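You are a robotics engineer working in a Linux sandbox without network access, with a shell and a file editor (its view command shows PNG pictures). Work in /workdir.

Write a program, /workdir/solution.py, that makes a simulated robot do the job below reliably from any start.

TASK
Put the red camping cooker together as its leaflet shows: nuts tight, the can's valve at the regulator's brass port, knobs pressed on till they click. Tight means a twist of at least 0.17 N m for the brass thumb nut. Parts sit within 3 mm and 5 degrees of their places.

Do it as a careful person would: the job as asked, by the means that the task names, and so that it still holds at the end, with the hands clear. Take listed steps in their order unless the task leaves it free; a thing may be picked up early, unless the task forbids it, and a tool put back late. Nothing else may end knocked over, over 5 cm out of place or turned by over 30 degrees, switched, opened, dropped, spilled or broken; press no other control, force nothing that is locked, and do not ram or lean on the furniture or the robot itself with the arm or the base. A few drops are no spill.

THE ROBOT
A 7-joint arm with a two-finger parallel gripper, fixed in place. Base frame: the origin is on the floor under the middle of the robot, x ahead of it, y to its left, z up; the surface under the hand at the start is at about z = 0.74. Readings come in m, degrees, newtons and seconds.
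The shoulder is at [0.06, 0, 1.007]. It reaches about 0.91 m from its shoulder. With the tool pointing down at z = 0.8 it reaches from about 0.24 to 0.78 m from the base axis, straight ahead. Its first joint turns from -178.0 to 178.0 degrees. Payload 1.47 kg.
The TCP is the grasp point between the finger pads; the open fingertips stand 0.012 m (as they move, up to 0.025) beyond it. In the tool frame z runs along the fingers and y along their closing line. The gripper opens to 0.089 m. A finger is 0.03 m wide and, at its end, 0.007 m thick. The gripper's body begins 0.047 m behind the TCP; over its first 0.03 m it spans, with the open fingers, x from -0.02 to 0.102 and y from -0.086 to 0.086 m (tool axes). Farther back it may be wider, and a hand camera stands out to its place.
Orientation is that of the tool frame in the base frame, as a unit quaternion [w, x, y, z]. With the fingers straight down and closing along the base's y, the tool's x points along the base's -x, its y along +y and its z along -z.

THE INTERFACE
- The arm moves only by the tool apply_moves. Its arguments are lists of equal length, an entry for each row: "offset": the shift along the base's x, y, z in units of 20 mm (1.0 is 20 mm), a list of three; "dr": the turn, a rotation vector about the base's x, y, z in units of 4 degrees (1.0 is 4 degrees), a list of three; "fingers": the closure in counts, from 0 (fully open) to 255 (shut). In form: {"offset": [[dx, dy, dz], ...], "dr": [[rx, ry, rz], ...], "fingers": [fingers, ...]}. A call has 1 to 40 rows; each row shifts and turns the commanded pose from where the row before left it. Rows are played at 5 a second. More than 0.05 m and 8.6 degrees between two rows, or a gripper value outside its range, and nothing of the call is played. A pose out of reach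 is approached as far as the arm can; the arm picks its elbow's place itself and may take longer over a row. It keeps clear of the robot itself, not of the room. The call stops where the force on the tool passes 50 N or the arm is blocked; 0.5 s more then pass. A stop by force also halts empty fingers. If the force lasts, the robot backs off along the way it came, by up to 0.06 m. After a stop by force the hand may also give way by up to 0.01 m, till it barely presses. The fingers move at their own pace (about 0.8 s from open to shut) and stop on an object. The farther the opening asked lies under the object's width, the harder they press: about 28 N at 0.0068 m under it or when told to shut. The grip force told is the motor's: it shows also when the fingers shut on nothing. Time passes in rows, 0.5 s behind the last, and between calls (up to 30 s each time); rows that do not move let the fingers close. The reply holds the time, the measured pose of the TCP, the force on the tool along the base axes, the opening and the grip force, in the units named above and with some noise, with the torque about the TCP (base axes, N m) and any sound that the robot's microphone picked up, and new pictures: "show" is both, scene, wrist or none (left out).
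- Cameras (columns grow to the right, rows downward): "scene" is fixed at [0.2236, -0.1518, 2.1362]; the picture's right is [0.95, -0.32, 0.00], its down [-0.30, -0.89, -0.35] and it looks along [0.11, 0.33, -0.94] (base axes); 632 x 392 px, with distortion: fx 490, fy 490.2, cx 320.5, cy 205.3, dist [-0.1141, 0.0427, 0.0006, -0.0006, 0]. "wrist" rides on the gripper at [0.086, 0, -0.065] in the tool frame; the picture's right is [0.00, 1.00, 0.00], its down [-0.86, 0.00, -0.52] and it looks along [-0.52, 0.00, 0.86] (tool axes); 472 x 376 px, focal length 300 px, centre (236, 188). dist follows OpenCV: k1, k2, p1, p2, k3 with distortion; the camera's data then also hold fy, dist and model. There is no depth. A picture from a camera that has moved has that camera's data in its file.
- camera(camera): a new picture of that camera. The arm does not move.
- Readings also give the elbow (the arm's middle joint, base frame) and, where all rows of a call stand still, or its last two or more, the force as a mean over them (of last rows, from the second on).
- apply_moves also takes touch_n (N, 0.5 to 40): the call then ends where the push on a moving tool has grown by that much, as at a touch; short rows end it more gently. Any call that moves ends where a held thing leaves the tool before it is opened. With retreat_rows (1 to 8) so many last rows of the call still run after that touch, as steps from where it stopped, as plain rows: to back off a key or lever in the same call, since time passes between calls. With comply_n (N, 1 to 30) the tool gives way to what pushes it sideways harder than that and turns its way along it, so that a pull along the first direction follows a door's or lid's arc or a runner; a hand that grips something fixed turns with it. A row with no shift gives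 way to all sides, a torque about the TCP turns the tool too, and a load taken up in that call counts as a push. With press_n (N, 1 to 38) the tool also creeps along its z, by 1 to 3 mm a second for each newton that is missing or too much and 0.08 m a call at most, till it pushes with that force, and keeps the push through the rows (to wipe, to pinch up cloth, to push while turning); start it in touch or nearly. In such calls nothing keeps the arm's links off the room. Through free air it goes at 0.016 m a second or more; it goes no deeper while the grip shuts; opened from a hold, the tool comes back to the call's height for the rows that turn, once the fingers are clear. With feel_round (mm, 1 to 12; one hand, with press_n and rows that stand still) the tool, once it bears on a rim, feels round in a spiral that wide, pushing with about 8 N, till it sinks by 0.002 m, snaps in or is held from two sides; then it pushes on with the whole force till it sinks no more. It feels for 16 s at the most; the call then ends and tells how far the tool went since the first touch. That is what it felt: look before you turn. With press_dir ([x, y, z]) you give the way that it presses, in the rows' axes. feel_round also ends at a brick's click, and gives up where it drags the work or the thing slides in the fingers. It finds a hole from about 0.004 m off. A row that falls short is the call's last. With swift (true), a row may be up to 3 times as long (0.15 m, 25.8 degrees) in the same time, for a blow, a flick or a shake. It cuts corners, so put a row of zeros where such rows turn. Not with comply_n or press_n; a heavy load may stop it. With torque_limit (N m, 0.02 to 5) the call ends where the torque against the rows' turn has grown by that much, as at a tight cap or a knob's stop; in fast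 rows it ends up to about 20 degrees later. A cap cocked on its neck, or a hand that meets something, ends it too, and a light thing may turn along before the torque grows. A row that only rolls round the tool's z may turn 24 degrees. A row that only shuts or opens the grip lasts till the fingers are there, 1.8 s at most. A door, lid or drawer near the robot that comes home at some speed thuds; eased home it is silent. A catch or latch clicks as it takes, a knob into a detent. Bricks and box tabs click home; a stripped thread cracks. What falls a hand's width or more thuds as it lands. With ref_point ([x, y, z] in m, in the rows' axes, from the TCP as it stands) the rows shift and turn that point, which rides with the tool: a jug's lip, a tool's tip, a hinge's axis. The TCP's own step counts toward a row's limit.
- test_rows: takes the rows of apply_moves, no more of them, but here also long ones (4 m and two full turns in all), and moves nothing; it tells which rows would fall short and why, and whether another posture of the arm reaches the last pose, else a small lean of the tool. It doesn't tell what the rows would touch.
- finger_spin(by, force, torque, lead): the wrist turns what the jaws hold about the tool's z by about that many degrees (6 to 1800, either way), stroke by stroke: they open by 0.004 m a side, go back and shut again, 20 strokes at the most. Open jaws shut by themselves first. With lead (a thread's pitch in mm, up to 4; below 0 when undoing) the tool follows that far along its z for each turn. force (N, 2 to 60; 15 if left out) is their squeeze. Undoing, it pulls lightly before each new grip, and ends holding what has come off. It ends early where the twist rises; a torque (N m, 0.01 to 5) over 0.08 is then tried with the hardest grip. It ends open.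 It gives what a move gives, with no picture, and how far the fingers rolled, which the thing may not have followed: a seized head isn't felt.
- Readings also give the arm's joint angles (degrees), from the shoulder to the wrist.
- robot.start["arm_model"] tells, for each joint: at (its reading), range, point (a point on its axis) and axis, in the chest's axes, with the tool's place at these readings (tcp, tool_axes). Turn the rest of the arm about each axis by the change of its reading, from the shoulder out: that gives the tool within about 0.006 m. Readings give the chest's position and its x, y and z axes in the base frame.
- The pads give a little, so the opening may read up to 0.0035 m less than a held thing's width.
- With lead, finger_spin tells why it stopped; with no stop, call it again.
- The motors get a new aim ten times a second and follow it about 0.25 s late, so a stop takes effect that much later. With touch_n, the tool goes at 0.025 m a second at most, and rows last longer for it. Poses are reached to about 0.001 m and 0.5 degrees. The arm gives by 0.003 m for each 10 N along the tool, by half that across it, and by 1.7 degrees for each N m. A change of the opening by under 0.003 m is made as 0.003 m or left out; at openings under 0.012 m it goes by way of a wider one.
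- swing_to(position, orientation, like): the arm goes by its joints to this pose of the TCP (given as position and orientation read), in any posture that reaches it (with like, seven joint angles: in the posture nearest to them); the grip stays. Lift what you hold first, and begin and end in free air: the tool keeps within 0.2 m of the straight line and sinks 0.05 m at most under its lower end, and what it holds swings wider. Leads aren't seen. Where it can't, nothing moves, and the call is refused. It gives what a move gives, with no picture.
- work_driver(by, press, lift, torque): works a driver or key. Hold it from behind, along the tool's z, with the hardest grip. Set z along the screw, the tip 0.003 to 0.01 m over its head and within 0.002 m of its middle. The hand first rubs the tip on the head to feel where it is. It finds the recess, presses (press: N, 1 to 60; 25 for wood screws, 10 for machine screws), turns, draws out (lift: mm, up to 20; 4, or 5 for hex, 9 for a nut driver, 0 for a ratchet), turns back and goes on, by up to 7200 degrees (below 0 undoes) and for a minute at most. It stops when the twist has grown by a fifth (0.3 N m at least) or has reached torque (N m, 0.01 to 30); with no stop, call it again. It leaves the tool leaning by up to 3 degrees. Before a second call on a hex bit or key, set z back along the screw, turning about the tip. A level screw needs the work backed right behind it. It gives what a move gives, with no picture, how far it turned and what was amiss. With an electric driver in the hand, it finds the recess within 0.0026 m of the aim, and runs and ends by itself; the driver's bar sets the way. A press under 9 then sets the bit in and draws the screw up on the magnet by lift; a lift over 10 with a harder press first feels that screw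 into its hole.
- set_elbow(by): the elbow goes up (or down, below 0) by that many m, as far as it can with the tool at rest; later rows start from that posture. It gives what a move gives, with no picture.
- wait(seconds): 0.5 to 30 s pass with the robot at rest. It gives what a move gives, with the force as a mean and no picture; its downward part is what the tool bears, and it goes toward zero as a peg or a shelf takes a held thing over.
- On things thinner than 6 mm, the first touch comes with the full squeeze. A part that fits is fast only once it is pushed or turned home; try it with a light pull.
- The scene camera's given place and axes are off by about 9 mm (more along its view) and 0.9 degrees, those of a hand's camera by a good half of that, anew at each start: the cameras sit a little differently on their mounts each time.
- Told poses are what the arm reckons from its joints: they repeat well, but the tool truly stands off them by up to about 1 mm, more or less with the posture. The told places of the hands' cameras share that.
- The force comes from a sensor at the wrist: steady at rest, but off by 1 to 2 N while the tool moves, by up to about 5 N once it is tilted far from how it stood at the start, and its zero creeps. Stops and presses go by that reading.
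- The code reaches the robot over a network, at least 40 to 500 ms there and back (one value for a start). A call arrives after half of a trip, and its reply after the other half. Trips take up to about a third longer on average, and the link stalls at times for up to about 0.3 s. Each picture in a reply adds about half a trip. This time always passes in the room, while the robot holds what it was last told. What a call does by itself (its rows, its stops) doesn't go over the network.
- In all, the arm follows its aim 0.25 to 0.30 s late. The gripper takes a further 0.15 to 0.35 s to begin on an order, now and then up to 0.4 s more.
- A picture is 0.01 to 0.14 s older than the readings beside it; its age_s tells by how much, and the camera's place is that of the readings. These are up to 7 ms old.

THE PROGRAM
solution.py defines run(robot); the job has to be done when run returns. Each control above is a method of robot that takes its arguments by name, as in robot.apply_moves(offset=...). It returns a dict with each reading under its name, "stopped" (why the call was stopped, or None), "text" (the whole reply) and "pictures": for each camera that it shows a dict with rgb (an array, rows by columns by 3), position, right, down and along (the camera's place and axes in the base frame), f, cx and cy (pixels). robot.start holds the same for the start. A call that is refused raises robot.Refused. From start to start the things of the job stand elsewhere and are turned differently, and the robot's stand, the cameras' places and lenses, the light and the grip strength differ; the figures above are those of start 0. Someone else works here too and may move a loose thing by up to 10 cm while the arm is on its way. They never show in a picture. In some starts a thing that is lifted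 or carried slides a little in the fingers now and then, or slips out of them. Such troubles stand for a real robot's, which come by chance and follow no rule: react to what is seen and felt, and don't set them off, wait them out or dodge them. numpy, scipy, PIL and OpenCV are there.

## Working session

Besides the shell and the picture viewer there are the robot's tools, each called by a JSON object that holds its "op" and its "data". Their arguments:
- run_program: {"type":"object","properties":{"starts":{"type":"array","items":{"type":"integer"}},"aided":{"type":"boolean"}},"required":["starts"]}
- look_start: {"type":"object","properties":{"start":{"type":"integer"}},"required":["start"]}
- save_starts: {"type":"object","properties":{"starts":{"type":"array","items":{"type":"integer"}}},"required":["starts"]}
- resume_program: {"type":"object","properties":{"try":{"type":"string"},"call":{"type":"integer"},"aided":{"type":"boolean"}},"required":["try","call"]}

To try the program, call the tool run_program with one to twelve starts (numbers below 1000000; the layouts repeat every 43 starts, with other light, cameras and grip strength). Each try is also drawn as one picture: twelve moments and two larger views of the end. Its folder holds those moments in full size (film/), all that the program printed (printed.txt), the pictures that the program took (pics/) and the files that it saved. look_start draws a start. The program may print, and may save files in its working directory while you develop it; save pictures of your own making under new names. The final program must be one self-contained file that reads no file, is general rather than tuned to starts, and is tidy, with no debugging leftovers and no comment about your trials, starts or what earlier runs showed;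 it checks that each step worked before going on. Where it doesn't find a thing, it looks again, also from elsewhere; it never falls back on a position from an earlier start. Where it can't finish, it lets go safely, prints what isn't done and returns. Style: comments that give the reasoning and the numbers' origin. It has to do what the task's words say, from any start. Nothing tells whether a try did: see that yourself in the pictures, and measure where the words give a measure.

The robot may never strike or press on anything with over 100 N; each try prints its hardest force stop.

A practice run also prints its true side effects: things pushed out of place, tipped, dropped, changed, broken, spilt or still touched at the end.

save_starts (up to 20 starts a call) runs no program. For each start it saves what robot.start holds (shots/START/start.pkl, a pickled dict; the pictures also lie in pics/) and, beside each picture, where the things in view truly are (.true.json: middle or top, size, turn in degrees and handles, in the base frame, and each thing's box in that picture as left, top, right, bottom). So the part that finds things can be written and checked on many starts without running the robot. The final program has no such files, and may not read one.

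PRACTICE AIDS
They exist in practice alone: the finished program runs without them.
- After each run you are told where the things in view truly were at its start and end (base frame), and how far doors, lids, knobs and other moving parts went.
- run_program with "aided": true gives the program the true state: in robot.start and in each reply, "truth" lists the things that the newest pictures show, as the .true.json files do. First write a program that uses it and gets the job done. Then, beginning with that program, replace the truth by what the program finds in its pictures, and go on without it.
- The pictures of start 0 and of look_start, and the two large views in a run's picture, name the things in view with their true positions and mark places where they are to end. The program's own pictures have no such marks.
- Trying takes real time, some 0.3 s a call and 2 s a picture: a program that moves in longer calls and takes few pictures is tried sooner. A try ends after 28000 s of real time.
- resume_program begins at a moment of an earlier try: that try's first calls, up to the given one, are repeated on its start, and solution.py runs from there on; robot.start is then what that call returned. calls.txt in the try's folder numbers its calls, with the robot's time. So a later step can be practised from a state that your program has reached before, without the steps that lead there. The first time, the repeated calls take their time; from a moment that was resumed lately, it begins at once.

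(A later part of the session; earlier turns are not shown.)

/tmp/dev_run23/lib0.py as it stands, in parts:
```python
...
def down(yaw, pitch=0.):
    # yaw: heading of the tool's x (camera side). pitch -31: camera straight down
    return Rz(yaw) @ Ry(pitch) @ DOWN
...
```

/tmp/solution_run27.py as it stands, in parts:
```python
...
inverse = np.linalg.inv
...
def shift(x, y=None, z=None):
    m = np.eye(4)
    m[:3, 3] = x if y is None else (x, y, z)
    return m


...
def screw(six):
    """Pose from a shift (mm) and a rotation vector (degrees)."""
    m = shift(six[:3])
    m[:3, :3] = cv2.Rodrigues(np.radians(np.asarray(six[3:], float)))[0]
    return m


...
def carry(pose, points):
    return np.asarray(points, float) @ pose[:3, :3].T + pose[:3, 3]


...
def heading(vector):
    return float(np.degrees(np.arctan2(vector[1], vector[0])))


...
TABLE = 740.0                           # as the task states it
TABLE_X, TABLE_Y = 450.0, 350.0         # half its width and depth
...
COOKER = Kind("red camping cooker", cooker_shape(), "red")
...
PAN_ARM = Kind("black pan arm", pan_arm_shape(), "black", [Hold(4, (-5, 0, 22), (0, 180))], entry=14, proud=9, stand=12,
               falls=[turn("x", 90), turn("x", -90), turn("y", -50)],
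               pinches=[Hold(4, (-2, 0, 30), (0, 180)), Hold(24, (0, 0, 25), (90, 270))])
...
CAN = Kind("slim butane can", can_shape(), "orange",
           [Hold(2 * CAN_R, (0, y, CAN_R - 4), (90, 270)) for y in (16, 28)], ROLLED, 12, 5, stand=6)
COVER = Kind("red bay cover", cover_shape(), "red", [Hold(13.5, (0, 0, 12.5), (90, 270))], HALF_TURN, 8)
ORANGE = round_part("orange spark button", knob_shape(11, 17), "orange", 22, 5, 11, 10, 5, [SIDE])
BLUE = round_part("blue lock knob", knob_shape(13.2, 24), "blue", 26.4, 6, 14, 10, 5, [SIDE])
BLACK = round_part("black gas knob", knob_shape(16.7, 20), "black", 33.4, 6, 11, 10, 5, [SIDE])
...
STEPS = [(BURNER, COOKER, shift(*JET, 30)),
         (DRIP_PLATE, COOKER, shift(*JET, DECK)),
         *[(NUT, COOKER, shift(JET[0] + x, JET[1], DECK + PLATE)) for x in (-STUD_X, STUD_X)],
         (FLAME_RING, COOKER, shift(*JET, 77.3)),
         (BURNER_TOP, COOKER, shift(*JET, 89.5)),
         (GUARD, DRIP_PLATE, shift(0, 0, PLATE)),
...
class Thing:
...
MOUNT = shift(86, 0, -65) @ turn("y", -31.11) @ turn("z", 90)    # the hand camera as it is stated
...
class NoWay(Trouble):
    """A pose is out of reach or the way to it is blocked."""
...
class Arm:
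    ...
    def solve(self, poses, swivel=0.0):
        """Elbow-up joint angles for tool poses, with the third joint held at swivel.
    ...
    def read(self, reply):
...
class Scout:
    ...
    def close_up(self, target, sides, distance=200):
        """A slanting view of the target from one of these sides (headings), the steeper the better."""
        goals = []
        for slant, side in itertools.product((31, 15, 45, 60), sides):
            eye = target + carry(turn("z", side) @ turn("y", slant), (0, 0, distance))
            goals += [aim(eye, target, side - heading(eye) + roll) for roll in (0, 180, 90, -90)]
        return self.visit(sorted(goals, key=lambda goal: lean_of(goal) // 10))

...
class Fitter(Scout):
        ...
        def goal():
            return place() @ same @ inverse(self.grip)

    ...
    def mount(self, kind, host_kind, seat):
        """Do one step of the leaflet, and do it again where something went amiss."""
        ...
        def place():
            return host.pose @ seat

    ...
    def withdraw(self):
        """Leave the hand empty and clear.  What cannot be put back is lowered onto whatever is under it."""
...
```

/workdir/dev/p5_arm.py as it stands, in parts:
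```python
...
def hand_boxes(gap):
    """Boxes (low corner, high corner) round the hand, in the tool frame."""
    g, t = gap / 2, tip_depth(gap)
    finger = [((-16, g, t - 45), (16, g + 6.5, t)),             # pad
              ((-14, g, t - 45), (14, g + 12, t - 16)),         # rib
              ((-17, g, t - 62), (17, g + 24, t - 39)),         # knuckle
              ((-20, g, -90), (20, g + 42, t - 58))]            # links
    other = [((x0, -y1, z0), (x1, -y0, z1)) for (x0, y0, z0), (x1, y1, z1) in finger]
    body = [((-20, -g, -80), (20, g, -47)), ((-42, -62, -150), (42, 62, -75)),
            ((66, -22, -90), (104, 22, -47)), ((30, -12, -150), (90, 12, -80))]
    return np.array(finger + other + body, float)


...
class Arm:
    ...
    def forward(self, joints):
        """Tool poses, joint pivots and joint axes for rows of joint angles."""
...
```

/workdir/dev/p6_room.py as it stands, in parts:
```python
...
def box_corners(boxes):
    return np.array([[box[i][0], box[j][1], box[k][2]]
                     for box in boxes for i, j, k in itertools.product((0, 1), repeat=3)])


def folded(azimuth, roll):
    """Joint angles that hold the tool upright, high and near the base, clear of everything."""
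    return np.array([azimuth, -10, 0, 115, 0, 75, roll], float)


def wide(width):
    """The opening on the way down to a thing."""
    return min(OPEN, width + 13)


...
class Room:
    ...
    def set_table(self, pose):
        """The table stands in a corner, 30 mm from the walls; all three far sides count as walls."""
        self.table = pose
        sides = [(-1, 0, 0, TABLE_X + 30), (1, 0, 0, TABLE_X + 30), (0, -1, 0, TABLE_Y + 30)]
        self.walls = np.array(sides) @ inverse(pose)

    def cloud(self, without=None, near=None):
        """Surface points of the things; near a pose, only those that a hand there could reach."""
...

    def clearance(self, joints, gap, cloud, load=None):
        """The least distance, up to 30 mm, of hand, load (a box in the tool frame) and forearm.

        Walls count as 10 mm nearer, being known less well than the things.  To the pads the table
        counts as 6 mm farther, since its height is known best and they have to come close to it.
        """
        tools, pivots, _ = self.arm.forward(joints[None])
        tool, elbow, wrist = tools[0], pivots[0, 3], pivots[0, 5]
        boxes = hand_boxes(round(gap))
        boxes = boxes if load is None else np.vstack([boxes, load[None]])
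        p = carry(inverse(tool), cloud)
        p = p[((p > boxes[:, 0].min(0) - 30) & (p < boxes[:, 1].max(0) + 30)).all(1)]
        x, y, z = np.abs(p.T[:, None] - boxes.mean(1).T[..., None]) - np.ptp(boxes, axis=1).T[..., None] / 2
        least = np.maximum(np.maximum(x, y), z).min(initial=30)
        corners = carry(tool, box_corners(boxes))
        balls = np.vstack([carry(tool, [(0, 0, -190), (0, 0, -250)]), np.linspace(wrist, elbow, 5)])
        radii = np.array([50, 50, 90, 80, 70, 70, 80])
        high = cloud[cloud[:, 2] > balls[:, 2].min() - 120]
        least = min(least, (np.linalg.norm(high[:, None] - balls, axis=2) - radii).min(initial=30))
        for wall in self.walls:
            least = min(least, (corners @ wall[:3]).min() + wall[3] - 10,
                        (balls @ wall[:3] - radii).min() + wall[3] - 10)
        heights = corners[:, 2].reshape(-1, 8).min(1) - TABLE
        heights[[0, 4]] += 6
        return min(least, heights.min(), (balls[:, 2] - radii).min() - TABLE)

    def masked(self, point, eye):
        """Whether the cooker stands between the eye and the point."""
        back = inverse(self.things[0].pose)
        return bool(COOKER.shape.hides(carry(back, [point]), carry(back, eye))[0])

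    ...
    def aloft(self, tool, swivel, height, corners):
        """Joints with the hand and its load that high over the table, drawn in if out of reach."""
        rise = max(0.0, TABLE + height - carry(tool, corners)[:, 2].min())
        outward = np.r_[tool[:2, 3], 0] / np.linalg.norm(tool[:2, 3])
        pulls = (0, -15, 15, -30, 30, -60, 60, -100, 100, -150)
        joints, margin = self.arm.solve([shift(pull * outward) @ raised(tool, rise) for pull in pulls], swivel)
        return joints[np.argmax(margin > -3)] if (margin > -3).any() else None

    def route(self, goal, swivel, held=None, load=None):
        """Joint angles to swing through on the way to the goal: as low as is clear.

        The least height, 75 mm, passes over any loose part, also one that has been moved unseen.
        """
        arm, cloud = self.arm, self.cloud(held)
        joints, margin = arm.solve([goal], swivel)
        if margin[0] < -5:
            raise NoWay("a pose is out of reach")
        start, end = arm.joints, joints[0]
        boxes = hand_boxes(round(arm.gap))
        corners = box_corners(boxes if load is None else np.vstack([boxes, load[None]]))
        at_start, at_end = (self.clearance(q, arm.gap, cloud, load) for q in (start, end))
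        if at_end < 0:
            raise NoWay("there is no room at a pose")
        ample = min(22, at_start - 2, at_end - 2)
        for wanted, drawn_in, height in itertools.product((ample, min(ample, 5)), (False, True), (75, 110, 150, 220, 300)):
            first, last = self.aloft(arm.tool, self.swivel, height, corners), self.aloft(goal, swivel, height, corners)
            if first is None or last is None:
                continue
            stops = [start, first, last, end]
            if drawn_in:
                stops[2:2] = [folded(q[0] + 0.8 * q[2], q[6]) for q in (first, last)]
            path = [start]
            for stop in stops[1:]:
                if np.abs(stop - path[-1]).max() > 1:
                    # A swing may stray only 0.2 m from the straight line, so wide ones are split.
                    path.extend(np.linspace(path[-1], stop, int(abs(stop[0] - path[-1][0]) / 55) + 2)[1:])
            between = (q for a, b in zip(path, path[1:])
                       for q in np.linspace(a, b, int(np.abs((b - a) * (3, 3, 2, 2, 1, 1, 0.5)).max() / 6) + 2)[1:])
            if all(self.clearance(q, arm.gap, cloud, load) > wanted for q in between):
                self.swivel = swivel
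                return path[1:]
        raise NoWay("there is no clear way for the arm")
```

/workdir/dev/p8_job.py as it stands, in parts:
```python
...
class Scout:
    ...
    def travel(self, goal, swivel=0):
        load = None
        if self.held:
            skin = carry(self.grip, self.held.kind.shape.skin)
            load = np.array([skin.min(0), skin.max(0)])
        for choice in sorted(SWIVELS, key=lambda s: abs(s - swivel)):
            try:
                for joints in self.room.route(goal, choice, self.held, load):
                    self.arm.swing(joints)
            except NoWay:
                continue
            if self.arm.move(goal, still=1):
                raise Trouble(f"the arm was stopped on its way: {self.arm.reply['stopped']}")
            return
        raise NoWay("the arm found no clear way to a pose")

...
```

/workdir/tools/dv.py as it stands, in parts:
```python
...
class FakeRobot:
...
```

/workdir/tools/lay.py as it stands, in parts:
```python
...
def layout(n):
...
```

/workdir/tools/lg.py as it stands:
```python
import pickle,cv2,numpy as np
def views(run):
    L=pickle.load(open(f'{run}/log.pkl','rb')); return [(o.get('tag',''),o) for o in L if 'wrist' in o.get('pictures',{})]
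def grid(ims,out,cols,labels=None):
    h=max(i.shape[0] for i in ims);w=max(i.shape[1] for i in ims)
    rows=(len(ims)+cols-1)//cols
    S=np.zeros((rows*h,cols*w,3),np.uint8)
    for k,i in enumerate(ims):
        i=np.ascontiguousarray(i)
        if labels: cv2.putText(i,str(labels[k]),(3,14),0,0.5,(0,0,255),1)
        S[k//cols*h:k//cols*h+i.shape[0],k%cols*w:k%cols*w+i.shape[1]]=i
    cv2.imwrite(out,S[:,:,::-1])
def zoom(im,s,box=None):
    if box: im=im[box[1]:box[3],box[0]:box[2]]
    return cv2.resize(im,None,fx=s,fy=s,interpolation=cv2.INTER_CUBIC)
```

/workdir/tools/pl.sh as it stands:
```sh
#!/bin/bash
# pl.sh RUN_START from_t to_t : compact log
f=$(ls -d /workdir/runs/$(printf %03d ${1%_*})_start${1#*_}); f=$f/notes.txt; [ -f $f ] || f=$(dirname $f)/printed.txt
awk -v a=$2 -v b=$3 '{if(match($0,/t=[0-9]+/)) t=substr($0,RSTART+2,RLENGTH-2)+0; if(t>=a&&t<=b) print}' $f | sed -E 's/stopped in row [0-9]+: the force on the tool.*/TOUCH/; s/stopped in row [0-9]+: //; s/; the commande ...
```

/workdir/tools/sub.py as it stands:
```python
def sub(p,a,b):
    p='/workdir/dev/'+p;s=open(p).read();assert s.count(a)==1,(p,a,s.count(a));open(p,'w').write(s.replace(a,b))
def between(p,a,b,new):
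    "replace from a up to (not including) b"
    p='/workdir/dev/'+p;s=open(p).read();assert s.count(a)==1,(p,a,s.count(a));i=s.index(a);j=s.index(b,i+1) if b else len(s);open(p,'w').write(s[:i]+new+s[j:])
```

```bash
cd /workdir && cat dev/p2_shape.py | sed -n 1,60p; grep -h -E "found (orange|blue)| table " runs/02[37]_start*/notes.txt | python3 -c "
import sys,re,numpy as np
exec(open('/workdir/tools/dv.py').read())
for l in sys.stdin:
    v=np.array(re.search(r'\[(.*?)\]',l)[1].split(),float)
    if 'table' in l: T=screw(v)
    else: print(l.split()[1][0],carry(inverse(T),v)[:2].round(),end=' ')
"
```

```text
class Shape:
    """A thing in its own frame: solids that hide, and edges that pictures show."""

    def __init__(self, spacing=2.0):
        self.spacing = spacing
        self.solids = []        # (frame, low corner, high corner, radius or None, +1 or -1 for a hole)
        self.barrels = []       # (frame, radius, z0, z1): their outline depends on the eye
        self.points = np.zeros((0, 3))
        self.tangents = np.zeros((0, 3))

    def add(self, points, tangents, frame):
        self.points = np.vstack([self.points, carry(frame, points)])
        self.tangents = np.vstack([self.tangents, tangents @ frame[:3, :3].T])

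    def line(self, a, b, frame=np.eye(4)):
        a, b = np.array(a, float), np.array(b, float)
        length = np.linalg.norm(b - a)
        n = max(1, round(length / self.spacing))
        self.add(a + np.outer((np.arange(n) + 0.5) / n, b - a), np.tile((b - a) / length, (n, 1)), frame)

    def loop(self, corners, frame=np.eye(4)):
        for a, b in zip(corners, corners[1:] + corners[:1]):
            self.line(a, b, frame)

    def rectangle(self, x0, x1, y0, y1, z, frame=np.eye(4)):
        self.loop([(x0, y0, z), (x1, y0, z), (x1, y1, z), (x0, y1, z)], frame)

    def circle(self, r, z, frame=np.eye(4)):
        a = np.linspace(0, 2 * np.pi, max(12, round(2 * np.pi * r / self.spacing)), endpoint=False)
        self.add(np.c_[r * np.cos(a), r * np.sin(a), 0 * a + z], np.c_[-np.sin(a), np.cos(a), 0 * a], frame)

    def block(self, x0, x1, y0, y1, z0, z1, frame=np.eye(4), sign=1, edges="top foot side"):
        self.solids.append((frame, np.array([x0, y0, z0], float), np.array([x1, y1, z1], float), None, sign))
        for name, z in (("foot", z0), ("top", z1)):
            if name in edges:
                self.rectangle(x0, x1, y0, y1, z, frame)
        if "side" in edges:
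            for x, y in ((x0, y0), (x1, y0), (x1, y1), (x0, y1)):
                self.line((x, y, z0), (x, y, z1), frame)

    def drum(self, r, z0, z1, frame=np.eye(4), sign=1, edges="top foot side"):
        self.solids.append((frame, np.array([-r, -r, z0], float), np.array([r, r, z1], float), r, sign))
        for name, z in (("foot", z0), ("top", z1)):
            if name in edges:
                self.circle(r, z, frame)
        if "side" in edges:
            self.barrels.append((frame, r, z0, z1))

    def include(self, other, pose, with_edges=True):
        self.solids += [(pose @ frame, *sizes) for frame, *sizes in other.solids]
        if with_edges:
            self.add(other.points, other.tangents, pose)
            self.barrels += [(pose @ frame, *sizes) for frame, *sizes in other.barrels]

    def hides(self, points, eye):
        """Which of the points have more than a graze of material between them and the eye."""
        material = np.zeros(len(points))
        for frame, low, high, r, sign in self.solids:
b [ 277. -142.] o [ 397. -257.] b [ 398. -144.] o [ 412. -251.] b [ 406. -138.] o [ 321. -288.] b [ 383. -274.] o [ 360. -224.] b [ 381. -167.] o [ 375. -286.] b [ 433. -185.] o [363.  61.] b [ 389. -255.] o [ 343. -309.] b [ 357. -141.] o [417. -33.] b [ 398. -247.] o [ 325. -187.] b [ 375. -125.] o [ 324. -254.] b [404. -76.] o [377.  74.] o [377.  74.] b [299. -88.] o [  67. -305.] b [398. -62.] o [ 293. -277.] b [ 378. -245.] o [ 429. -248.] b [423. -23.] o [ 412. -281.] b [ 382. -275.] o [ 411. -223.] b [ 379. -132.] o [ 433. -102.] o [ 432. -102.] o [ 432. -102.] o [ 433. -102.] o [ 432. -101.] o [ 432. -101.] b [ 380. -170.] o [ 401. -225.] b [ 406. -176.] o [414. -21.] b [ 359. -187.] o [ 388. -140.] b [ 386. -297.] o [413.  50.] b [ 416. -257.]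 o [ 286. -205.] 
```

```bash
cd /workdir && sed -n 60,112p dev/p2_shape.py && cat > /tmp/e3.py <<'EOF'
exec(open('tools/sub.py').read())
sub('p5_arm.py', '''((-42, -62, -150), (42, 62, -75)),''', '''((-54, -62, -150), (54, 62, -78)),''')
sub('p6_room.py', '''def folded(azimuth, roll):''', '''def box_distance(boxes, points):
    """How far, up to 30 mm, the nearest of the points lies outside the boxes; below 0 inside."""
    p = points[((points > boxes[:, 0].min(0) - 30) & (points < boxes[:, 1].max(0) + 30)).all(1)]
    x, y, z = np.abs(p.T[:, None] - boxes.mean(1).T[..., None]) - np.ptp(boxes, axis=1).T[..., None] / 2
    return np.maximum(np.maximum(x, y), z).min(initial=30)


def folded(azimuth, roll):''')
sub('p6_room.py', '''30 mm from the walls; all three far sides count as walls."""''', '''20 mm from the walls; all three far sides count as walls."""''')
sub('p6_room.py', '''(-1, 0, 0, TABLE_X + 30), (1, 0, 0, TABLE_X + 30), (0, -1, 0, TABLE_Y + 30)''', '''(-1, 0, 0, TABLE_X + 20), (1, 0, 0, TABLE_X + 20), (0, -1, 0, TABLE_Y + 20)''')
between('p6_room.py', '    def clearance(self', '    def masked(self', '''    def clearance(self, joints, gap, cloud, load=None):
        """The least distance, up to 30 mm, of hand, forearm and load (a shape and its pose in the tool frame).

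        Walls count as 5 mm nearer, being known less well than the things.  To the pads the table
        counts as 6 mm farther, since its height is known best and they have to come close to it.
        """
        tools, pivots, _ = self.arm.forward(joints[None])
        tool, elbow, wrist = tools[0], pivots[0, 3], pivots[0, 5]
        least = box_distance(hand_boxes(round(gap)), carry(inverse(tool), cloud))
        if load:
            shape, grip = load
            least = min(least, box_distance(shape.box[None], carry(inverse(tool @ grip), cloud)))
        corners = carry(tool, outline(gap, load))
        balls = np.vstack([carry(tool, [(0, 0, -190), (0, 0, -250)]), np.linspace(wrist, elbow, 5)])
        radii = np.array([55, 55, 90, 80, 70, 70, 80])
        high = cloud[cloud[:, 2] > balls[:, 2].min() - 120]
        least = min(least, (np.linalg.norm(high[:, None] - balls, axis=2) - radii).min(initial=30))
        for wall in self.walls:
            least = min(least, (corners @ wall[:3]).min() + wall[3] - 5,
                        (balls @ wall[:3] - radii).min() + wall[3] - 5)
        heights = corners[:, 2].reshape(-1, 8).min(1) - TABLE
        heights[[0, 4]] += 6
        return min(least, heights.min(), (balls[:, 2] - radii).min() - TABLE)

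''')
sub('p6_room.py', '''def box_distance(boxes, points):''', '''def outline(gap, load):
    """Corners of the boxes round the hand and its load, in the tool frame."""
    corners = box_corners(hand_boxes(round(gap)))
    return np.vstack([corners, carry(load[1], box_corners([load[0].box]))]) if load else corners


def box_distance(boxes, points):''')
sub('p6_room.py', '''        boxes = hand_boxes(round(arm.gap))
        corners = box_corners(boxes if load is None else np.vstack([boxes, load[None]]))
''', '''        corners = outline(arm.gap, load)
''')
sub('p8_job.py', '''        load = None
        if self.held:
            skin = carry(self.grip, self.held.kind.shape.skin)
            load = np.array([skin.min(0), skin.max(0)])
''', '''        load = self.held and (self.held.kind.shape, self.grip)
''')
EOF
python3 /tmp/e3.py
```

```text
        for frame, low, high, r, sign in self.solids:
            back = inverse(frame)
            p = carry(back, points)
            d = carry(back, eye) - p
            length = np.linalg.norm(d, axis=1)
            d = d / length[:, None] + 1e-9
            a, b = (low - p) / d, (high - p) / d
            enter = np.maximum(np.minimum(a, b).max(1), 0)
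            leave = np.minimum(np.maximum(a, b).min(1), length)
            if r is not None:
                dd, pd = (d[:, :2] ** 2).sum(1), (p[:, :2] * d[:, :2]).sum(1)
                root = np.sqrt(np.maximum(pd ** 2 - dd * ((p[:, :2] ** 2).sum(1) - r * r), 0))
                enter, leave = np.maximum(enter, (-pd - root) / dd), np.minimum(leave, (-pd + root) / dd)
            material += sign * np.maximum(leave - enter, 0)
        return material > 0.5

    def edges(self, eye):
        """Points and tangents of the edges and outlines that an eye at this place sees."""
        outline = Shape(self.spacing)
        for frame, r, z0, z1 in self.barrels:
            e = carry(inverse(frame), eye)
            if np.hypot(e[0], e[1]) > 1.2 * r:
                for side in (-1, 1):
                    a = np.arctan2(e[1], e[0]) + side * np.arccos(r / np.hypot(e[0], e[1]))
                    outline.line((r * np.cos(a), r * np.sin(a), z0), (r * np.cos(a), r * np.sin(a), z1), frame)
        points = np.vstack([self.points, outline.points])
        tangents = np.vstack([self.tangents, outline.tangents])
        seen = ~self.hides(points, eye)
        return points[seen], tangents[seen]

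    @cached_property
    def radius(self):
        return float(np.hypot(self.points[:, 0], self.points[:, 1]).max())

    @cached_property
    def skin(self):
        """Points all over the surface, 5 mm apart, to keep the hand away from."""
        faces = [self.points]
        for frame, low, high, r, sign in self.solids:
            axes = [np.linspace(a, b, int((b - a) / 5) + 2) for a, b in zip(low, high)]
            p = np.stack(np.meshgrid(*axes, indexing="ij"), -1).reshape(-1, 3)
            p = p[((p == low) | (p == high)).any(1)]
            if r is not None:
                p[:, :2] *= np.minimum(1, r / (np.hypot(p[:, 0], p[:, 1]) + 1e-9))[:, None]
            if sign > 0:
                faces.append(carry(frame, p))
        points = np.vstack(faces)
        for frame, low, high, r, sign in self.solids:
            if sign < 0:
                p = carry(inverse(frame), points)
                hollow = ((p > low + (0.1, 0.1, -0.1)) & (p < high - (0.1, 0.1, -0.1))).all(1)
                points = points[~(hollow & (r is None or np.hypot(p[:, 0], p[:, 1]) < r - 0.1))]
        return points
```

```bash
cd /workdir && cat > /tmp/e4.py <<'EOF'
exec(open('tools/sub.py').read())
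sub('p6_room.py', 'def outline(gap, load):', 'def hull(gap, load):')
sub('p6_room.py', 'carry(tool, outline(gap, load))', 'carry(tool, hull(gap, load))')
sub('p6_room.py', 'corners = outline(arm.gap, load)', 'corners = hull(arm.gap, load)')
sub('p2_shape.py', '''    @cached_property
    def skin(self):''', '''    @cached_property
    def box(self):
        return np.array([self.skin.min(0), self.skin.max(0)])

    @cached_property
    def skin(self):''')
EOF
python3 /tmp/e4.py; cat > tools/reh.py <<'EOF'
"""kinematic rehearsal of the whole job: reh.py seed first last [move]"""
exec(open('/workdir/tools/lay.py').read())
EV=[]
def note(w,*a):
    if w=="TROUBLE": EV.append(str(a[0]))
    if w=="way" and a[-1]: EV.append('stop:'+a[0].split()[-1])
class V: pass
class SimArm(Arm):
    def move(s,goal=None,step=25,still=0,**o):
        s.gap=s.opening
        if goal is not None:
            q,m=s.solve([goal],s.job.room.swivel)
            if m[0]<-8: EV.append(f'REACH{m[0]:.0f}')
            if m[0]>-90: s.joints=q[0]
            s.tool=goal.copy(); s.probe([s.joints],False)
    def probe(s,qs,swing):
        j=s.job;cloud=j.room.cloud(j.held) if swing else np.zeros((0,3));load=j.held and swing and (j.held.kind.shape,j.grip)
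        c=min(j.room.clearance(q,s.gap,cloud,load or None) for q in qs)
        if c<(1 if swing else -1): EV.append(f'CLOSE{"s" if swing else "m"}{c:.0f}:{j.now.name.split()[-1] if j.now else ""}')
    def swing(s,q):
        s.probe(np.linspace(s.joints,q,12)[1:],True); s.joints=q; s.tool=s.forward(q[None])[0][0]; s.n+=1
    def look(s):
        v=V();v.tool=s.tool;v.pose=s.tool@MOUNT;return v
class Sim(Fitter):
    now=None
    def holding(s): s.arm.gap=s.pick.width; return True
    def follow(s,v): s.held.pose=v.tool@s.grip
    def refit(s,thing,views,*a):
        if thing.kind is PAN_ARM and thing.lost and len(views)==1 and a[0]: EV.append('1view:take')
        return 1
    def check(s,thing,place):
        views=[s.arm.look()];side=heading(views[0].pose[:3,3]-thing.pose[:3,3])
        if not s.close_up(carry(place(),thing.kind.middle),[side+x for x in (90,-90)]): EV.append('noview:'+thing.kind.name)
        thing.mounted=True
    def in_sight(s,*a): return False
    def refit_cooker(s,*a): pass
    def lower(s,goal): s.arm.move(goal); s.arm.clicked=True; return 0
    def screw_down(s): return True
    def seek(s,kind):
        t=[t for t in s.room.things if t.kind is kind and not t.mounted][0];t.lost=False;return t
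def free_spot(th,tp,thing,rng,gen,gap):
    for _ in range(500):
        p=gen();l=carry(inverse(tp),p[:3,3]);r=thing.kind.shape.radius
        if abs(l[0])>446-r or abs(l[1])>346-r or np.hypot(*p[:2,3])<250: continue
        pts=np.vstack([carry(t.pose,t.kind.shape.skin) for t in th if t is not thing])
        if cKDTree(pts[:,:2]).query(carry(p,thing.kind.shape.skin)[:,:2])[0].min()>gap: return p
    return thing.pose
def rehearse(n,seed,moved):
    rng=np.random.default_rng(1000*seed+n);th,tp=layout(n);EV.clear()
    for k in (BLACK,ORANGE,BLUE):
        if not any(t.kind is k for t in th):
            t=Thing(k,np.eye(4));t.pose=free_spot(th,tp,t,rng,lambda:tp@shift(rng.uniform(280,435),rng.uniform(-310,70),0),35);th.append(t)
    f=Sim(FakeRobot(n));f.arm.__class__=SimArm;f.arm.job=f;f.arm.n=0;f.room.things=sorted(th,key=lambda t:t.kind is not COOKER);f.room.set_table(tp)
    f.cooker=f.room.things[0];f.cooker.mounted=True;f.arm.swing(folded(heading(f.cooker.pose[:3,3]),0));EV.clear()
    for st in STEPS:
        f.now=st[0]
        if moved and st[0] not in (PAN_ARM,CAN):
            t=f.seek(st[0])
            def gen():
                a=rng.uniform(0,6.28);return shift(rng.uniform(50,100)*np.array([np.cos(a),np.sin(a),0]))@t.pose
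            t.pose=free_spot(f.room.things,tp,t,rng,gen,15)
        try: f.mount(*st)
        except Trouble as e:
            t=f.seek(st[0]);EV.append(f'FAILED {st[0].name} at {carry(inverse(tp),t.pose[:3,3])[:2].round()} r={np.hypot(*t.pose[:2,3]):.0f}')
            f.held=None;t.pose=[h for h in th if h.kind is st[1]][0].pose@st[2];t.mounted=True
            q=folded(heading(f.cooker.pose[:3,3]),0);f.arm.joints=q;f.arm.tool=f.arm.forward(q[None])[0][0]
    f.now=None
    try: f.withdraw()
    except Trouble as e: EV.append('WITHDRAW '+str(e))
    return f
if __name__=='__main__':
    import collections
    seed,a,b=map(int,sys.argv[1:4])
    for n in range(a,b):
        t=time.time();f=rehearse(n,seed,len(sys.argv)>4)
        if EV: print(n,f'{time.time()-t:.0f}s',dict(collections.Counter(EV)),flush=True)
EOF
export OMP_NUM_THREADS=1 OPENBLAS_NUM_THREADS=1; time (python3 tools/reh.py 0 0 22 > /tmp/r1.txt 2>&1 & python3 tools/reh.py 0 22 43 > /tmp/r2.txt 2>&1; wait); cat /tmp/r1.txt /tmp/r2.txt
```

```text
3 18s {'stop:nut': 1}
4 20s {'stop:nut': 1}
7 21s {'stop:can': 1}
9 18s {'stop:can': 1}
11 16s {'CLOSEs-1:can': 1}
12 19s {'the arm found no clear way to a pose': 1}
17 16s {'stop:can': 1, 'CLOSEs-13:cover': 1}
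18 16s {'stop:regulator': 1}
20 17s {'stop:nut': 1}
22 16s {'REACH-99': 1}
26 19s {'stop:nut': 1}
Traceback (most recent call last):
  File "/workdir/tools/reh.py", line 75, in <module>
    t=time.time();f=rehearse(n,seed,len(sys.argv)>4)
                    ~~~~~~~~^^^^^^^^^^^^^^^^^^^^^^^^
  File "/workdir/tools/reh.py", line 62, in rehearse
    try: f.mount(*st)
         ~~~~~~~^^^^^
  File "/workdir/dev/p9_work.py", line 254, in mount
    put = self.fetch(kind, place(), max(0.38, 0.52 - 0.07 * attempt))
  File "/workdir/dev/p9_work.py", line 133, in fetch
    thing = self.seek(kind)
  File "/workdir/tools/reh.py", line 40, in seek
    t=[t for t in s.room.things if t.kind is kind and not t.mounted][0];t.lost=False;return t
      ~~~~~~~~~~~~~~~~~~~~~~~~~~~~~~~~~~~~~~~~~~~~~~~~~~~~~~~~~~~~~~^^^
IndexError: list index out of range
real	6m15.145s
user	7m37.734s
sys	0m1.001s
```

```bash
cd /workdir && python3 - <<'EOF'
s=open('tools/reh.py').read()
s=s.replace("""    for k in (BLACK,ORANGE,BLUE):
        if not any(t.kind is k for t in th):
            t=Thing(k,np.eye(4));t.pose=free_spot(th,tp,t,rng,lambda:tp@shift(rng.uniform(280,435),rng.uniform(-310,70),0),35);th.append(t)
""","""    for k in (BLACK,ORANGE,BLUE):
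        if not any(t.kind is k for t in th):
            t=Thing(k,np.eye(4));t.pose=free_spot(th,tp,t,rng,lambda:tp@shift(rng.uniform(280,435),rng.uniform(-310,70),0),35);th.append(t)
""")
s=s.replace("""        f.now=st[0]
""","""        f.now=st[0]
        due=[t for t in f.room.things if t.kind is st[0] and not t.mounted]
        if not due: continue
        if only and st[0] not in only: due[0].pose=[h for h in th if h.kind is st[1]][0].pose@st[2];due[0].mounted=True;continue
""").replace("def rehearse(n,seed,moved):","def rehearse(n,seed,moved,only=None):")
s=s.replace("""        if c<(1 if swing else -1): EV""","""        if VERB: print('  ',j.now and j.now.name,'swing' if swing else 'move',bool(j.held),qs[-1].round(),carry(inverse(j.room.table),s.forward(qs[-1][None])[0][0][:3,3]).round(),round(c,1))
        if c<(1 if swing else -1): EV""").replace("EV=[]\n","EV=[];VERB=False\n",1)
open('tools/reh.py','w').write(s)
EOF
cat > /tmp/a.py <<'EOF'
__name__='x';exec(open('/workdir/tools/reh.py').read())
VERB=True
rehearse(17,0,False,(COVER,));print(EV)
rehearse(11,0,False,(CAN,));print(EV)
VERB=False
for n in (12,22):
  for k in dict.fromkeys(s[0] for s in STEPS):
    rehearse(n,0,False,(k,))
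    if EV: print(n,k.name,EV)
EOF
OMP_NUM_THREADS=1 python3 /tmp/a.py
```

```text
   None swing False [ 29. -10.   0. 115.   0.  75.   0.] [ -20. -184.  304.] 30.0
   red bay cover swing False [ 14.  59.   0.  53.  14.  52. -40.] [226.  82. 104.] 30.0
   red bay cover swing False [ 14.  60.   0.  54.  14.  50. -40.] [226.  82.  86.] 24.6
   red bay cover move False [ 14.  60.   0.  54.  14.  50. -40.] [226.  82.  86.] 30.0
   red bay cover move False [ 14.  61.   0.  54.  14.  49. -41.] [226.  82.  74.] 30.0
   red bay cover move False [ 14.  63.   0.  54.  15.  46. -42.] [226.  82.  47.] 24.3
   red bay cover move False [ 14.  64.   0.  54.  15.  46. -42.] [226.  82.  41.] 18.3
   red bay cover move True [ 14.  60.   0.  54.  14.  50. -40.] [226.  82.  86.] 30.0
   red bay cover swing True [ 14.  58.   0.  53.  13.  53. -40.] [226.  82. 116.] -12.7
   red bay cover swing True [ 22.  21.   0. 110.  18.  33. -43.] [ 83. -28. 145.] 1.1
   red bay cover move True [ 22.  21.   0. 110.  18.  33. -43.] [ 83. -28. 145.] 30.0
   red bay cover move True [ 22.  23.   0. 110.  19.  31. -44.] [ 83. -28. 127.] 30.0
   red bay cover move True [ 22.  23.   0. 111.  20.  30. -45.] [ 83. -28. 120.] 30.0
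   red bay cover move True [ 22.  24.   0. 111.  20.  29. -46.] [ 83. -28. 109.] 30.0
   red bay cover move False [ 21.  20.   0. 109.  17.  34. -43.] [ 83. -28. 154.] 30.0
   red bay cover swing False [  25.   27.    0.   86.    0.   67. -116.] [ 66. -28. 192.] 26.8
   red bay cover move False [  25.   27.    0.   86.    0.   67. -116.] [ 66. -28. 192.] 30.0
   None swing False [  25.  -10.    0.  115.    0.   75. -116.] [   7. -193.  304.] 30.0
   None move False [  25.  -10.    0.  115.    0.   75. -116.] [   7. -193.  304.] 30.0
['CLOSEs-13:cover']
   None swing False [ 38. -10.   0. 115.   0.  75.   0.] [  12. -168.  304.] 30.0
   slim butane can swing False [ 13.  55.   0.  58. -10.  59. -39.] [371.   9. 103.] 25.3
   slim butane can move False [ 13.  55.   0.  58. -10.  59. -39.] [371.   9.  94.] 27.7
   slim butane can move False [ 13.  56.   0.  59. -10.  57. -39.] [371.   9.  82.] 27.7
   slim butane can move False [ 13.  58.   0.  60. -11.  54. -38.] [371.   9.  55.] 27.7
   slim butane can move False [ 13.  58.   0.  60. -11.  54. -38.] [371.   9.  49.] 27.7
   slim butane can move True [ 13.  55.   0.  58. -10.  59. -39.] [371.   9.  94.] 30.0
   slim butane can swing True [ 13.  54.   0.  57. -10.  61. -40.] [371.   9. 118.] 29.2
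   slim butane can swing True [ 33.  32.   0.  90.   0.  58. -12.] [ 87.   2. 123.] -0.9
   slim butane can swing True [ 33.  33.   0.  91.   0.  55. -12.] [ 87.   2. 105.] 3.0
   slim butane can move True [ 33.  33.   0.  91.   0.  55. -12.] [ 87.   2. 105.] 30.0
   slim butane can move True [ 33.  35.   0.  92.   0.  53. -12.] [87.  2. 87.] 30.0
   slim butane can move True [ 33.  36.   0.  92.   0.  52. -12.] [87.  2. 80.] 30.0
   slim butane can move True [ 33.  37.   0.  93.   0.  50. -12.] [87.  2. 65.] 30.0
   slim butane can move False [ 33.  33.   0.  91.   0.  56. -12.] [ 87.   2. 110.] 30.0
   slim butane can swing False [  34.   27.    0.   94.    0.   60. -101.] [ 70. -13. 152.] 14.3
   slim butane can move False [  34.   27.    0.   94.    0.   60. -101.] [ 70. -13. 152.] 30.0
   None move False [  34.   24.    0.   89.    0.   66. -101.] [ 70. -13. 197.] 30.0
   None swing False [  34.  -10.    0.  115.    0.   75. -101.] [  41. -172.  304.] 30.0
   None move False [  34.  -10.    0.  115.    0.   75. -101.] [  41. -172.  304.] 30.0
['CLOSEs-1:can']
12 orange spark button ['the arm found no clear way to a pose']
22 orange spark button ['REACH-99']
```

```bash
cd /workdir && grep -h " leaflet " runs/02[37]_start*/notes.txt | awk '{print $3,$4,$5}' | tr '\n' ' '; cat > /tmp/e5.py <<'EOF'
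exec(open('tools/sub.py').read())
between('p6_room.py', '    def route(self', None, '''    def route(self, goal, swivel, held=None, load=None):
        """Joint angles to swing through on the way to the goal: up, across as low as is clear, and down.

        The least height, 75 mm, passes over any loose part, also one that has been moved unseen.
        A leg need not be roomier than its ends have to be: by the things below, by the walls aloft.
        """
        arm, cloud, corners = self.arm, self.cloud(held), hull(self.arm.gap, load)
        joints, margin = arm.solve([goal], swivel)
        start, end = arm.joints, joints[0]
        at_start, at_end = (self.clearance(q, arm.gap, cloud, load) for q in (start, end))
        if margin[0] < -5 or at_end < 0:
            raise NoWay("a pose is out of reach or there is no room at it")
        for ample, drawn_in, height in itertools.product((22, 8), (False, True), (75, 110, 150, 220, 300)):
            stops = [self.aloft(arm.tool, self.swivel, height, corners), self.aloft(goal, swivel, height, corners)]
            if any(q is None for q in stops):
                continue
            by_walls = min(self.clearance(q, arm.gap, cloud[:0], load) for q in stops)
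            if drawn_in:
                stops[1:1] = [folded(q[0] + 0.8 * q[2], q[6]) for q in stops]
            legs = list(zip([start] + stops, stops + [end], [at_start] + [by_walls] * (len(stops) - 1) + [at_end]))
            if all(self.clearance(q, arm.gap, cloud, load) > min(ample, room - 2)
                   for a, b, room in legs for q in steps(a, b, (2, 2, 3, 3, 6, 6, 12))):
                self.swivel = swivel
                # A swing may stray only 0.2 m from the straight line, so wide ones are split.
                return [q for a, b, _ in legs if np.abs(b - a).max() > 1 for q in steps(a, b, (55,) + (360,) * 6)]
        raise NoWay("there is no clear way for the arm")
''')
sub('p6_room.py', '''def wide(width):''', '''def steps(start, end, most):
    """Joint angles from after start up to end, no joint turning by more than its entry of most at a time."""
    return np.linspace(start, end, int(np.abs((end - start) / most).max()) + 2)[1:]


def wide(width):''')
EOF
python3 /tmp/e5.py; cat > /tmp/a.py <<'EOF'
__name__='x';exec(open('/workdir/tools/reh.py').read())
rehearse(11,0,False,(CAN,));print(EV)
VERB=True
for n in (12,22):
    f=rehearse(n,0,False,(ORANGE,));print(EV)
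EOF
OMP_NUM_THREADS=1 python3 /tmp/a.py
```

```text
[ -9.8 140.8 [-128.9 316.8 0. [-10.3 139.1 -0. [-10.5 140.1 -0. [-59.8 130.9 -0. [-10.4 146.9 0. [-62.2 125.9 -0. [-78.1 98.6 0. [ 20.8 134. [-11.1 139.7 -0. [ -9.3 140.5 [-77. 128.7 -0. [-50.3 137.2 -0. [ -6.8 135.4 [ -8.1 144.2 [-160.5 100.5 -0. [ -9.7 140.7 [-73.2 106.1 -0. [ -8. 140.3 [106.3 107.5 0. [-108.5 116.1 -0. [ -1.9 132.7 []
   None swing False [  3. -10.   0. 115.   0.  75.   0.] [  1. -95. 304.] 30.0
   orange spark button swing False [-26.  -2.   0. 124.  -0.  58. -20.] [ 219. -117.  200.] 30.0
   orange spark button swing False [-55.   6.   0. 133.  -0.  41. -40.] [ 384. -266.   99.] 7.2
   orange spark button swing False [-55.   9.   0. 134.  -0.  37. -40.] [ 384. -266.   75.] 7.1
   orange spark button move False [-55.   9.   0. 134.  -0.  37. -40.] [ 384. -266.   75.] 7.2
   orange spark button move False [-55.  11.   0. 134.  -0.  35. -40.] [ 384. -266.   63.] 7.2
   orange spark button move False [-55.  15.   0. 134.  -0.  31. -40.] [ 384. -266.   36.] 7.2
   orange spark button move False [-55.  16.   0. 134.  -0.  30. -40.] [ 384. -266.   30.] 7.2
   orange spark button move True [-55.   9.   0. 134.  -0.  37. -40.] [ 384. -266.   75.] 7.2
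   orange spark button move True [-55.   4.   0. 132.  -0.  45. -40.] [ 384. -266.  120.] 7.2
   orange spark button swing True [-55.   5.   0. 132.  -0.  42. -40.] [ 384. -266.  105.] 7.2
   orange spark button swing True [-55.  10.   0. 134.  -0.  36. -40.] [ 384. -266.   68.] 6.8
   orange spark button move True [-55.  10.   0. 134.  -0.  36. -40.] [ 384. -266.   68.] 7.2
   orange spark button move True [-55.  13.   0. 134.  -0.  33. -40.] [ 384. -266.   50.] 7.2
   orange spark button move True [-55.  14.   0. 134.  -0.  32. -40.] [ 384. -266.   43.] 7.2
   orange spark button move True [-55.  16.   0. 134.  -0.  30. -40.] [ 384. -266.   30.] 7.2
   orange spark button move False [-55.   9.   0. 134.  -0.  37. -40.] [ 384. -266.   75.] 7.2
   orange spark button swing False [-55.   6.   0. 133.  -0.  41. -40.] [ 384. -266.   99.] 7.1
   orange spark button swing False [-55.   6.   0. 133.  -0.  41. -55.] [ 384. -266.   99.] 8.1
   orange spark button swing False [-55.   9.   0. 134.  -0.  37. -55.] [ 384. -266.   75.] 18.9
   orange spark button move False [-55.   9.   0. 134.  -0.  37. -55.] [ 384. -266.   75.] 19.1
   orange spark button move False [-55.  11.   0. 134.  -0.  35. -55.] [ 384. -266.   63.] 19.1
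   orange spark button move False [-55.  15.   0. 134.  -0.  31. -55.] [ 384. -266.   36.] 17.6
   orange spark button move False [-55.  16.   0. 134.  -0.  30. -55.] [ 384. -266.   30.] 11.6
   orange spark button move True [-55.   9.   0. 134.  -0.  37. -55.] [ 384. -266.   75.] 19.1
   orange spark button swing True [-55.  -2.   0. 127.  -0.  55. -55.] [ 384. -266.  180.] 16.0
   orange spark button swing True [-18.  -4.   0. 129.  -0.  54. -17.] [ 158. -112.  180.] 30.0
   orange spark button swing True [ 18.  -6.   0. 132.  -0.  54.  21.] [-109. -122.  180.] 27.1
   orange spark button swing True [ 18.  -3.   0. 135.  -0.  48.  21.] [-109. -122.  144.] 26.0
   orange spark button move True [ 18.  -3.   0. 135.  -0.  48.  21.] [-109. -122.  144.] 30.0
   orange spark button move True [ 18.  -1.   0. 136.  -0.  45.  21.] [-109. -122.  126.] 30.0
   orange spark button move True [ 18.  -0.   0. 136.  -0.  44.  21.] [-109. -122.  119.] 30.0
   orange spark button move True [ 18.   2.   0. 137.  -0.  41.  21.] [-109. -122.  106.] 30.0
   orange spark button move False [ 18.  -3.   0. 134.  -0.  49.  21.] [-109. -122.  151.] 30.0
   orange spark button swing False [ 20.  -6.   0. 129.   0.  56. -67.] [-126. -121.  190.] 20.6
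   orange spark button move False [ 20.  -6.   0. 129.   0.  56. -67.] [-126. -121.  190.] 30.0
   None swing False [ 20. -10.   0. 115.   0.  75. -67.] [-126. -120.  304.] 30.0
   None move False [ 20. -10.   0. 115.   0.  75. -67.] [-126. -120.  304.] 30.0
['the arm found no clear way to a pose']
   None swing False [ 39. -10.   0. 115.   0.  75.   0.] [   7. -267.  304.] 30.0
   orange spark button swing False [18. 65.  0. 55. -6. 21.  8.] [346.  57. 104.] 30.0
   orange spark button swing False [18. 67.  0. 54. -6. 19.  8.] [346.  57.  79.] 23.6
   orange spark button move False [18. 67.  0. 54. -6. 19.  8.] [346.  57.  79.] 30.0
   orange spark button move False [18. 69.  0. 53. -6. 18.  8.] [346.  57.  67.] 30.0
   orange spark button move False [18. 73.  0. 51. -7. 17.  9.] [346.  57.  40.] 16.8
   orange spark button move False [18. 73.  0. 50. -7. 16.  9.] [346.  57.  34.] 10.8
   orange spark button move True [18. 67.  0. 54. -6. 19.  8.] [346.  57.  79.] 30.0
   orange spark button swing True [18. 58.  0. 53. -4. 29.  6.] [346.  57. 184.] 30.0
   orange spark button swing True [ 58.  -2.   0. 146.  39.  -4. -36.] [ -93. -183.  184.] 30.0
   orange spark button swing True [ 45.   4.   0. 148. -27. -13.  20.] [ -93. -183.  148.] 26.9
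   orange spark button move True [ 45.   4.   0. 148. -27. -13.  20.] [ -93. -183.  148.] 30.0
   orange spark button move True [ 47.   7.   0. 149. -16. -16.  10.] [ -93. -183.  130.] 30.0
   orange spark button move True [ 48.   8.   0. 149. -14. -18.   8.] [ -93. -183.  123.] 30.0
   orange spark button move True [ 48.  11.   0. 149. -11. -20.   6.] [ -93. -183.  110.] 30.0
   orange spark button move False [ 48.   8.   0. 151. -13. -19.   7.] [ -92. -191.  119.] 30.0
   orange spark button move False [ 48.   8.   0. 151. -13. -19.   7.] [ -92. -191.  119.] 30.0
   orange spark button swing False [ 60.  -3.   0. 146.  49.  -5. -44.] [ -92. -191.  179.] 4.4
   orange spark button swing False [ 53.  12.   0. 109.   0.  60. -91.] [-111. -176.  190.] 30.0
   orange spark button move False [ 53.  12.   0. 109.   0.  60. -91.] [-111. -176.  190.] 30.0
   None swing False [ 53. -10.   0. 115.   0.  75. -91.] [ -97. -269.  304.] 30.0
   None move False [ 53. -10.   0. 115.   0.  75. -91.] [ -97. -269.  304.] 30.0
['REACH-99']
```

```bash
cd /workdir && grep -H " leaflet " runs/02[37]_start*/notes.txt | awk '{$2="";print}' | sed 's#runs/##;s#/notes.txt##' | awk '$NF<0.66'; grep -h -E "way (orange|blue|black gas)| press |heard|click" runs/027_start*/notes.txt | sed -E 's/ +/ /g; s/t=[0-9]+ //; s/\[.*\]//; s/ (spark button|lock knob|gas knob)//' | awk '/way/{printf "\n%s %s:", $2,$3} /press/{printf " p%s",$2} /heard/{printf " (%s)",$2} /click/{printf " NOCLICK"}' | grep -v '^$' | cut -c1-100; echo; tools/pl.sh 27_64 1205 1300
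```

```text
023_start11:  leaflet [-128.9 316.8 0. 0. 0. -3.8] 0.56
023_start18:  leaflet [-10.4 146.9 0. 0. 0. 0.4] 0.55
023_start27:  leaflet [-78.1 98.6 0. 0. -0. 0.6] 0.53
027_start64:  leaflet [ -8.1 144.2 0. 0. 0. -0.3] 0.50
027_start66:  leaflet [-160.5 100.5 -0. -0. 0. 4.3] 0.50
027_start71:  leaflet [106.3 107.5 0. 0. -0. -1.6] 0.47
orange 10: (snap) p12
blue 0: p12 p20 p28 (snap) p34
black 0: p12 p20 (snap) p28
orange 0: p12 p20 (snap) p28
blue 10: p12 p20 p28 p34 p38 NOCLICK
blue 10: p12 p20 (snap) p28
black 0: p12 p20 (snap) p28
orange 0: (snap)
blue 0: p12 p20 p28 p34 (snap) p38
black 10: p12 (snap) p20
orange 10:
orange 10:
orange 10:
orange 10:
orange 10:
orange 10:
orange 0: p12 p20 p28 (snap) p34
blue 0: p12 p20 p28 (snap) p34
black 0: p12 p20 p28 (snap) p34
orange 30: p12 p20 (snap) p28
blue 0: p12 p20 (snap) p28
black 0: p12 (snap) p20
orange 0: p12 p20 p28 (snap) p34
blue 10: p12 p20 p28 p34 p38 (snap)
black 0: p12 (snap) p20

 [152] t=1206 refit blue lock knob d=[-0.2 -0.1 0. 0. 0. 0. ] f=0.78 gap=38.9 
 [153] t=1206 refit blue lock knob d=[ 0.3 -0.1 -0.2 0. 0. 0. ] f=0.79 gap=38.9 
 [154] t=1208 held blue lock knob d=[-0.3 -0.5 0. 0.2 0. 0.4] f=0.00 gap=25.7 
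 [155] t=1218 held blue lock knob d=[ 0.4 0. 0.3 0. 0. 0. ] f=0.68 gap=25.7 
 [156] t=1218 refit red camping cooker d=[ 1. -0.2 0.5 0. 0. 0. ] f=0.77 gap=25.7 T[ 0.2 -0.2 -0.4] tilt0/0 yaw1
 [157] t=1221 held blue lock knob d=[ 0.2 0.1 0.1 0. 0. 0. ] f=0.66 gap=25.7 
 [158] t=1221 refit red camping cooker d=[0. -0.3 -0.2 0. 0. 0. ] f=0.69 gap=25.7 T[ 0.2 0.1 -0.2] tilt0/0 yaw1
 t=1226 lowered [0.1 0.4 2.2] [-0.8 -0.4 0.8] TOUCH
 t=1237 on knob [0.2 0.2 3.9] [-0.6 -0.3 0.8] th
 t=1240 press 12 [0.6 1.5 3.2] [-2.6 -2.4 10.7] None None
 t=1242 press 20 [0.9 1.7 3. ] [-4.2 -5.8 19.2] None None
 t=1245 press 28 [1.1 1.6 2.8] [ -6.7 -10.3 27.4] None None
 t=1247 press 34 [1.1 1.6 2.8] [ -8.5 -13.5 33.4] None None
 t=1250 press 38 [1.1 1.6 2.7] [ -9.8 -15.8 37.9] None None
 t=1253 TROUBLE the blue lock knob does not click
 t=1259 way blue lock knob 10 10 0.34 0.33 False
 [159] t=1266 refit blue lock knob d=[ 0.2 -0.3 0.6 0. 0. 0. ] f=0.72 gap=38.9 
 [160] t=1272 refit blue lock knob d=[ 0.4 -0.4 0. 0. 0. 0. ] f=0.53 gap=38.9 
 [161] t=1272 refit blue lock knob d=[-0.2 0.8 1.4 0. 0. 0. ] f=0.70 gap=38.9 
 [162] t=1274 held blue lock knob d=[-0.3 -0.1 0. 0. 0.2 0. ] f=0.00 gap=24.8 
 [163] t=1284 held blue lock knob d=[ 0.1 -0.3 0.2 0. 0. 0. ] f=0.63 gap=24.8 
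 [164] t=1284 refit red camping cooker d=[-0.2 -0.4 0.3 0. 0. 0. ] f=0.69 gap=24.8 T[ 0.4 0.5 -0.5] tilt0/0 yaw1
 [165] t=1286 held blue lock knob d=[ 0.1 0. 0.1 0. 0. 0. ] f=0.65 gap=24.8 
 [166] t=1286 refit red camping cooker d=[-0.2 0. -0.5 0. 0. 0. ] f=0.69 gap=24.8 T[ 0.6 0.5 0. ] tilt0/0 yaw1
 t=1292 lowered [0.2 0.4 2.3] [-0.7 -0.3 0.7] TOUCH
```

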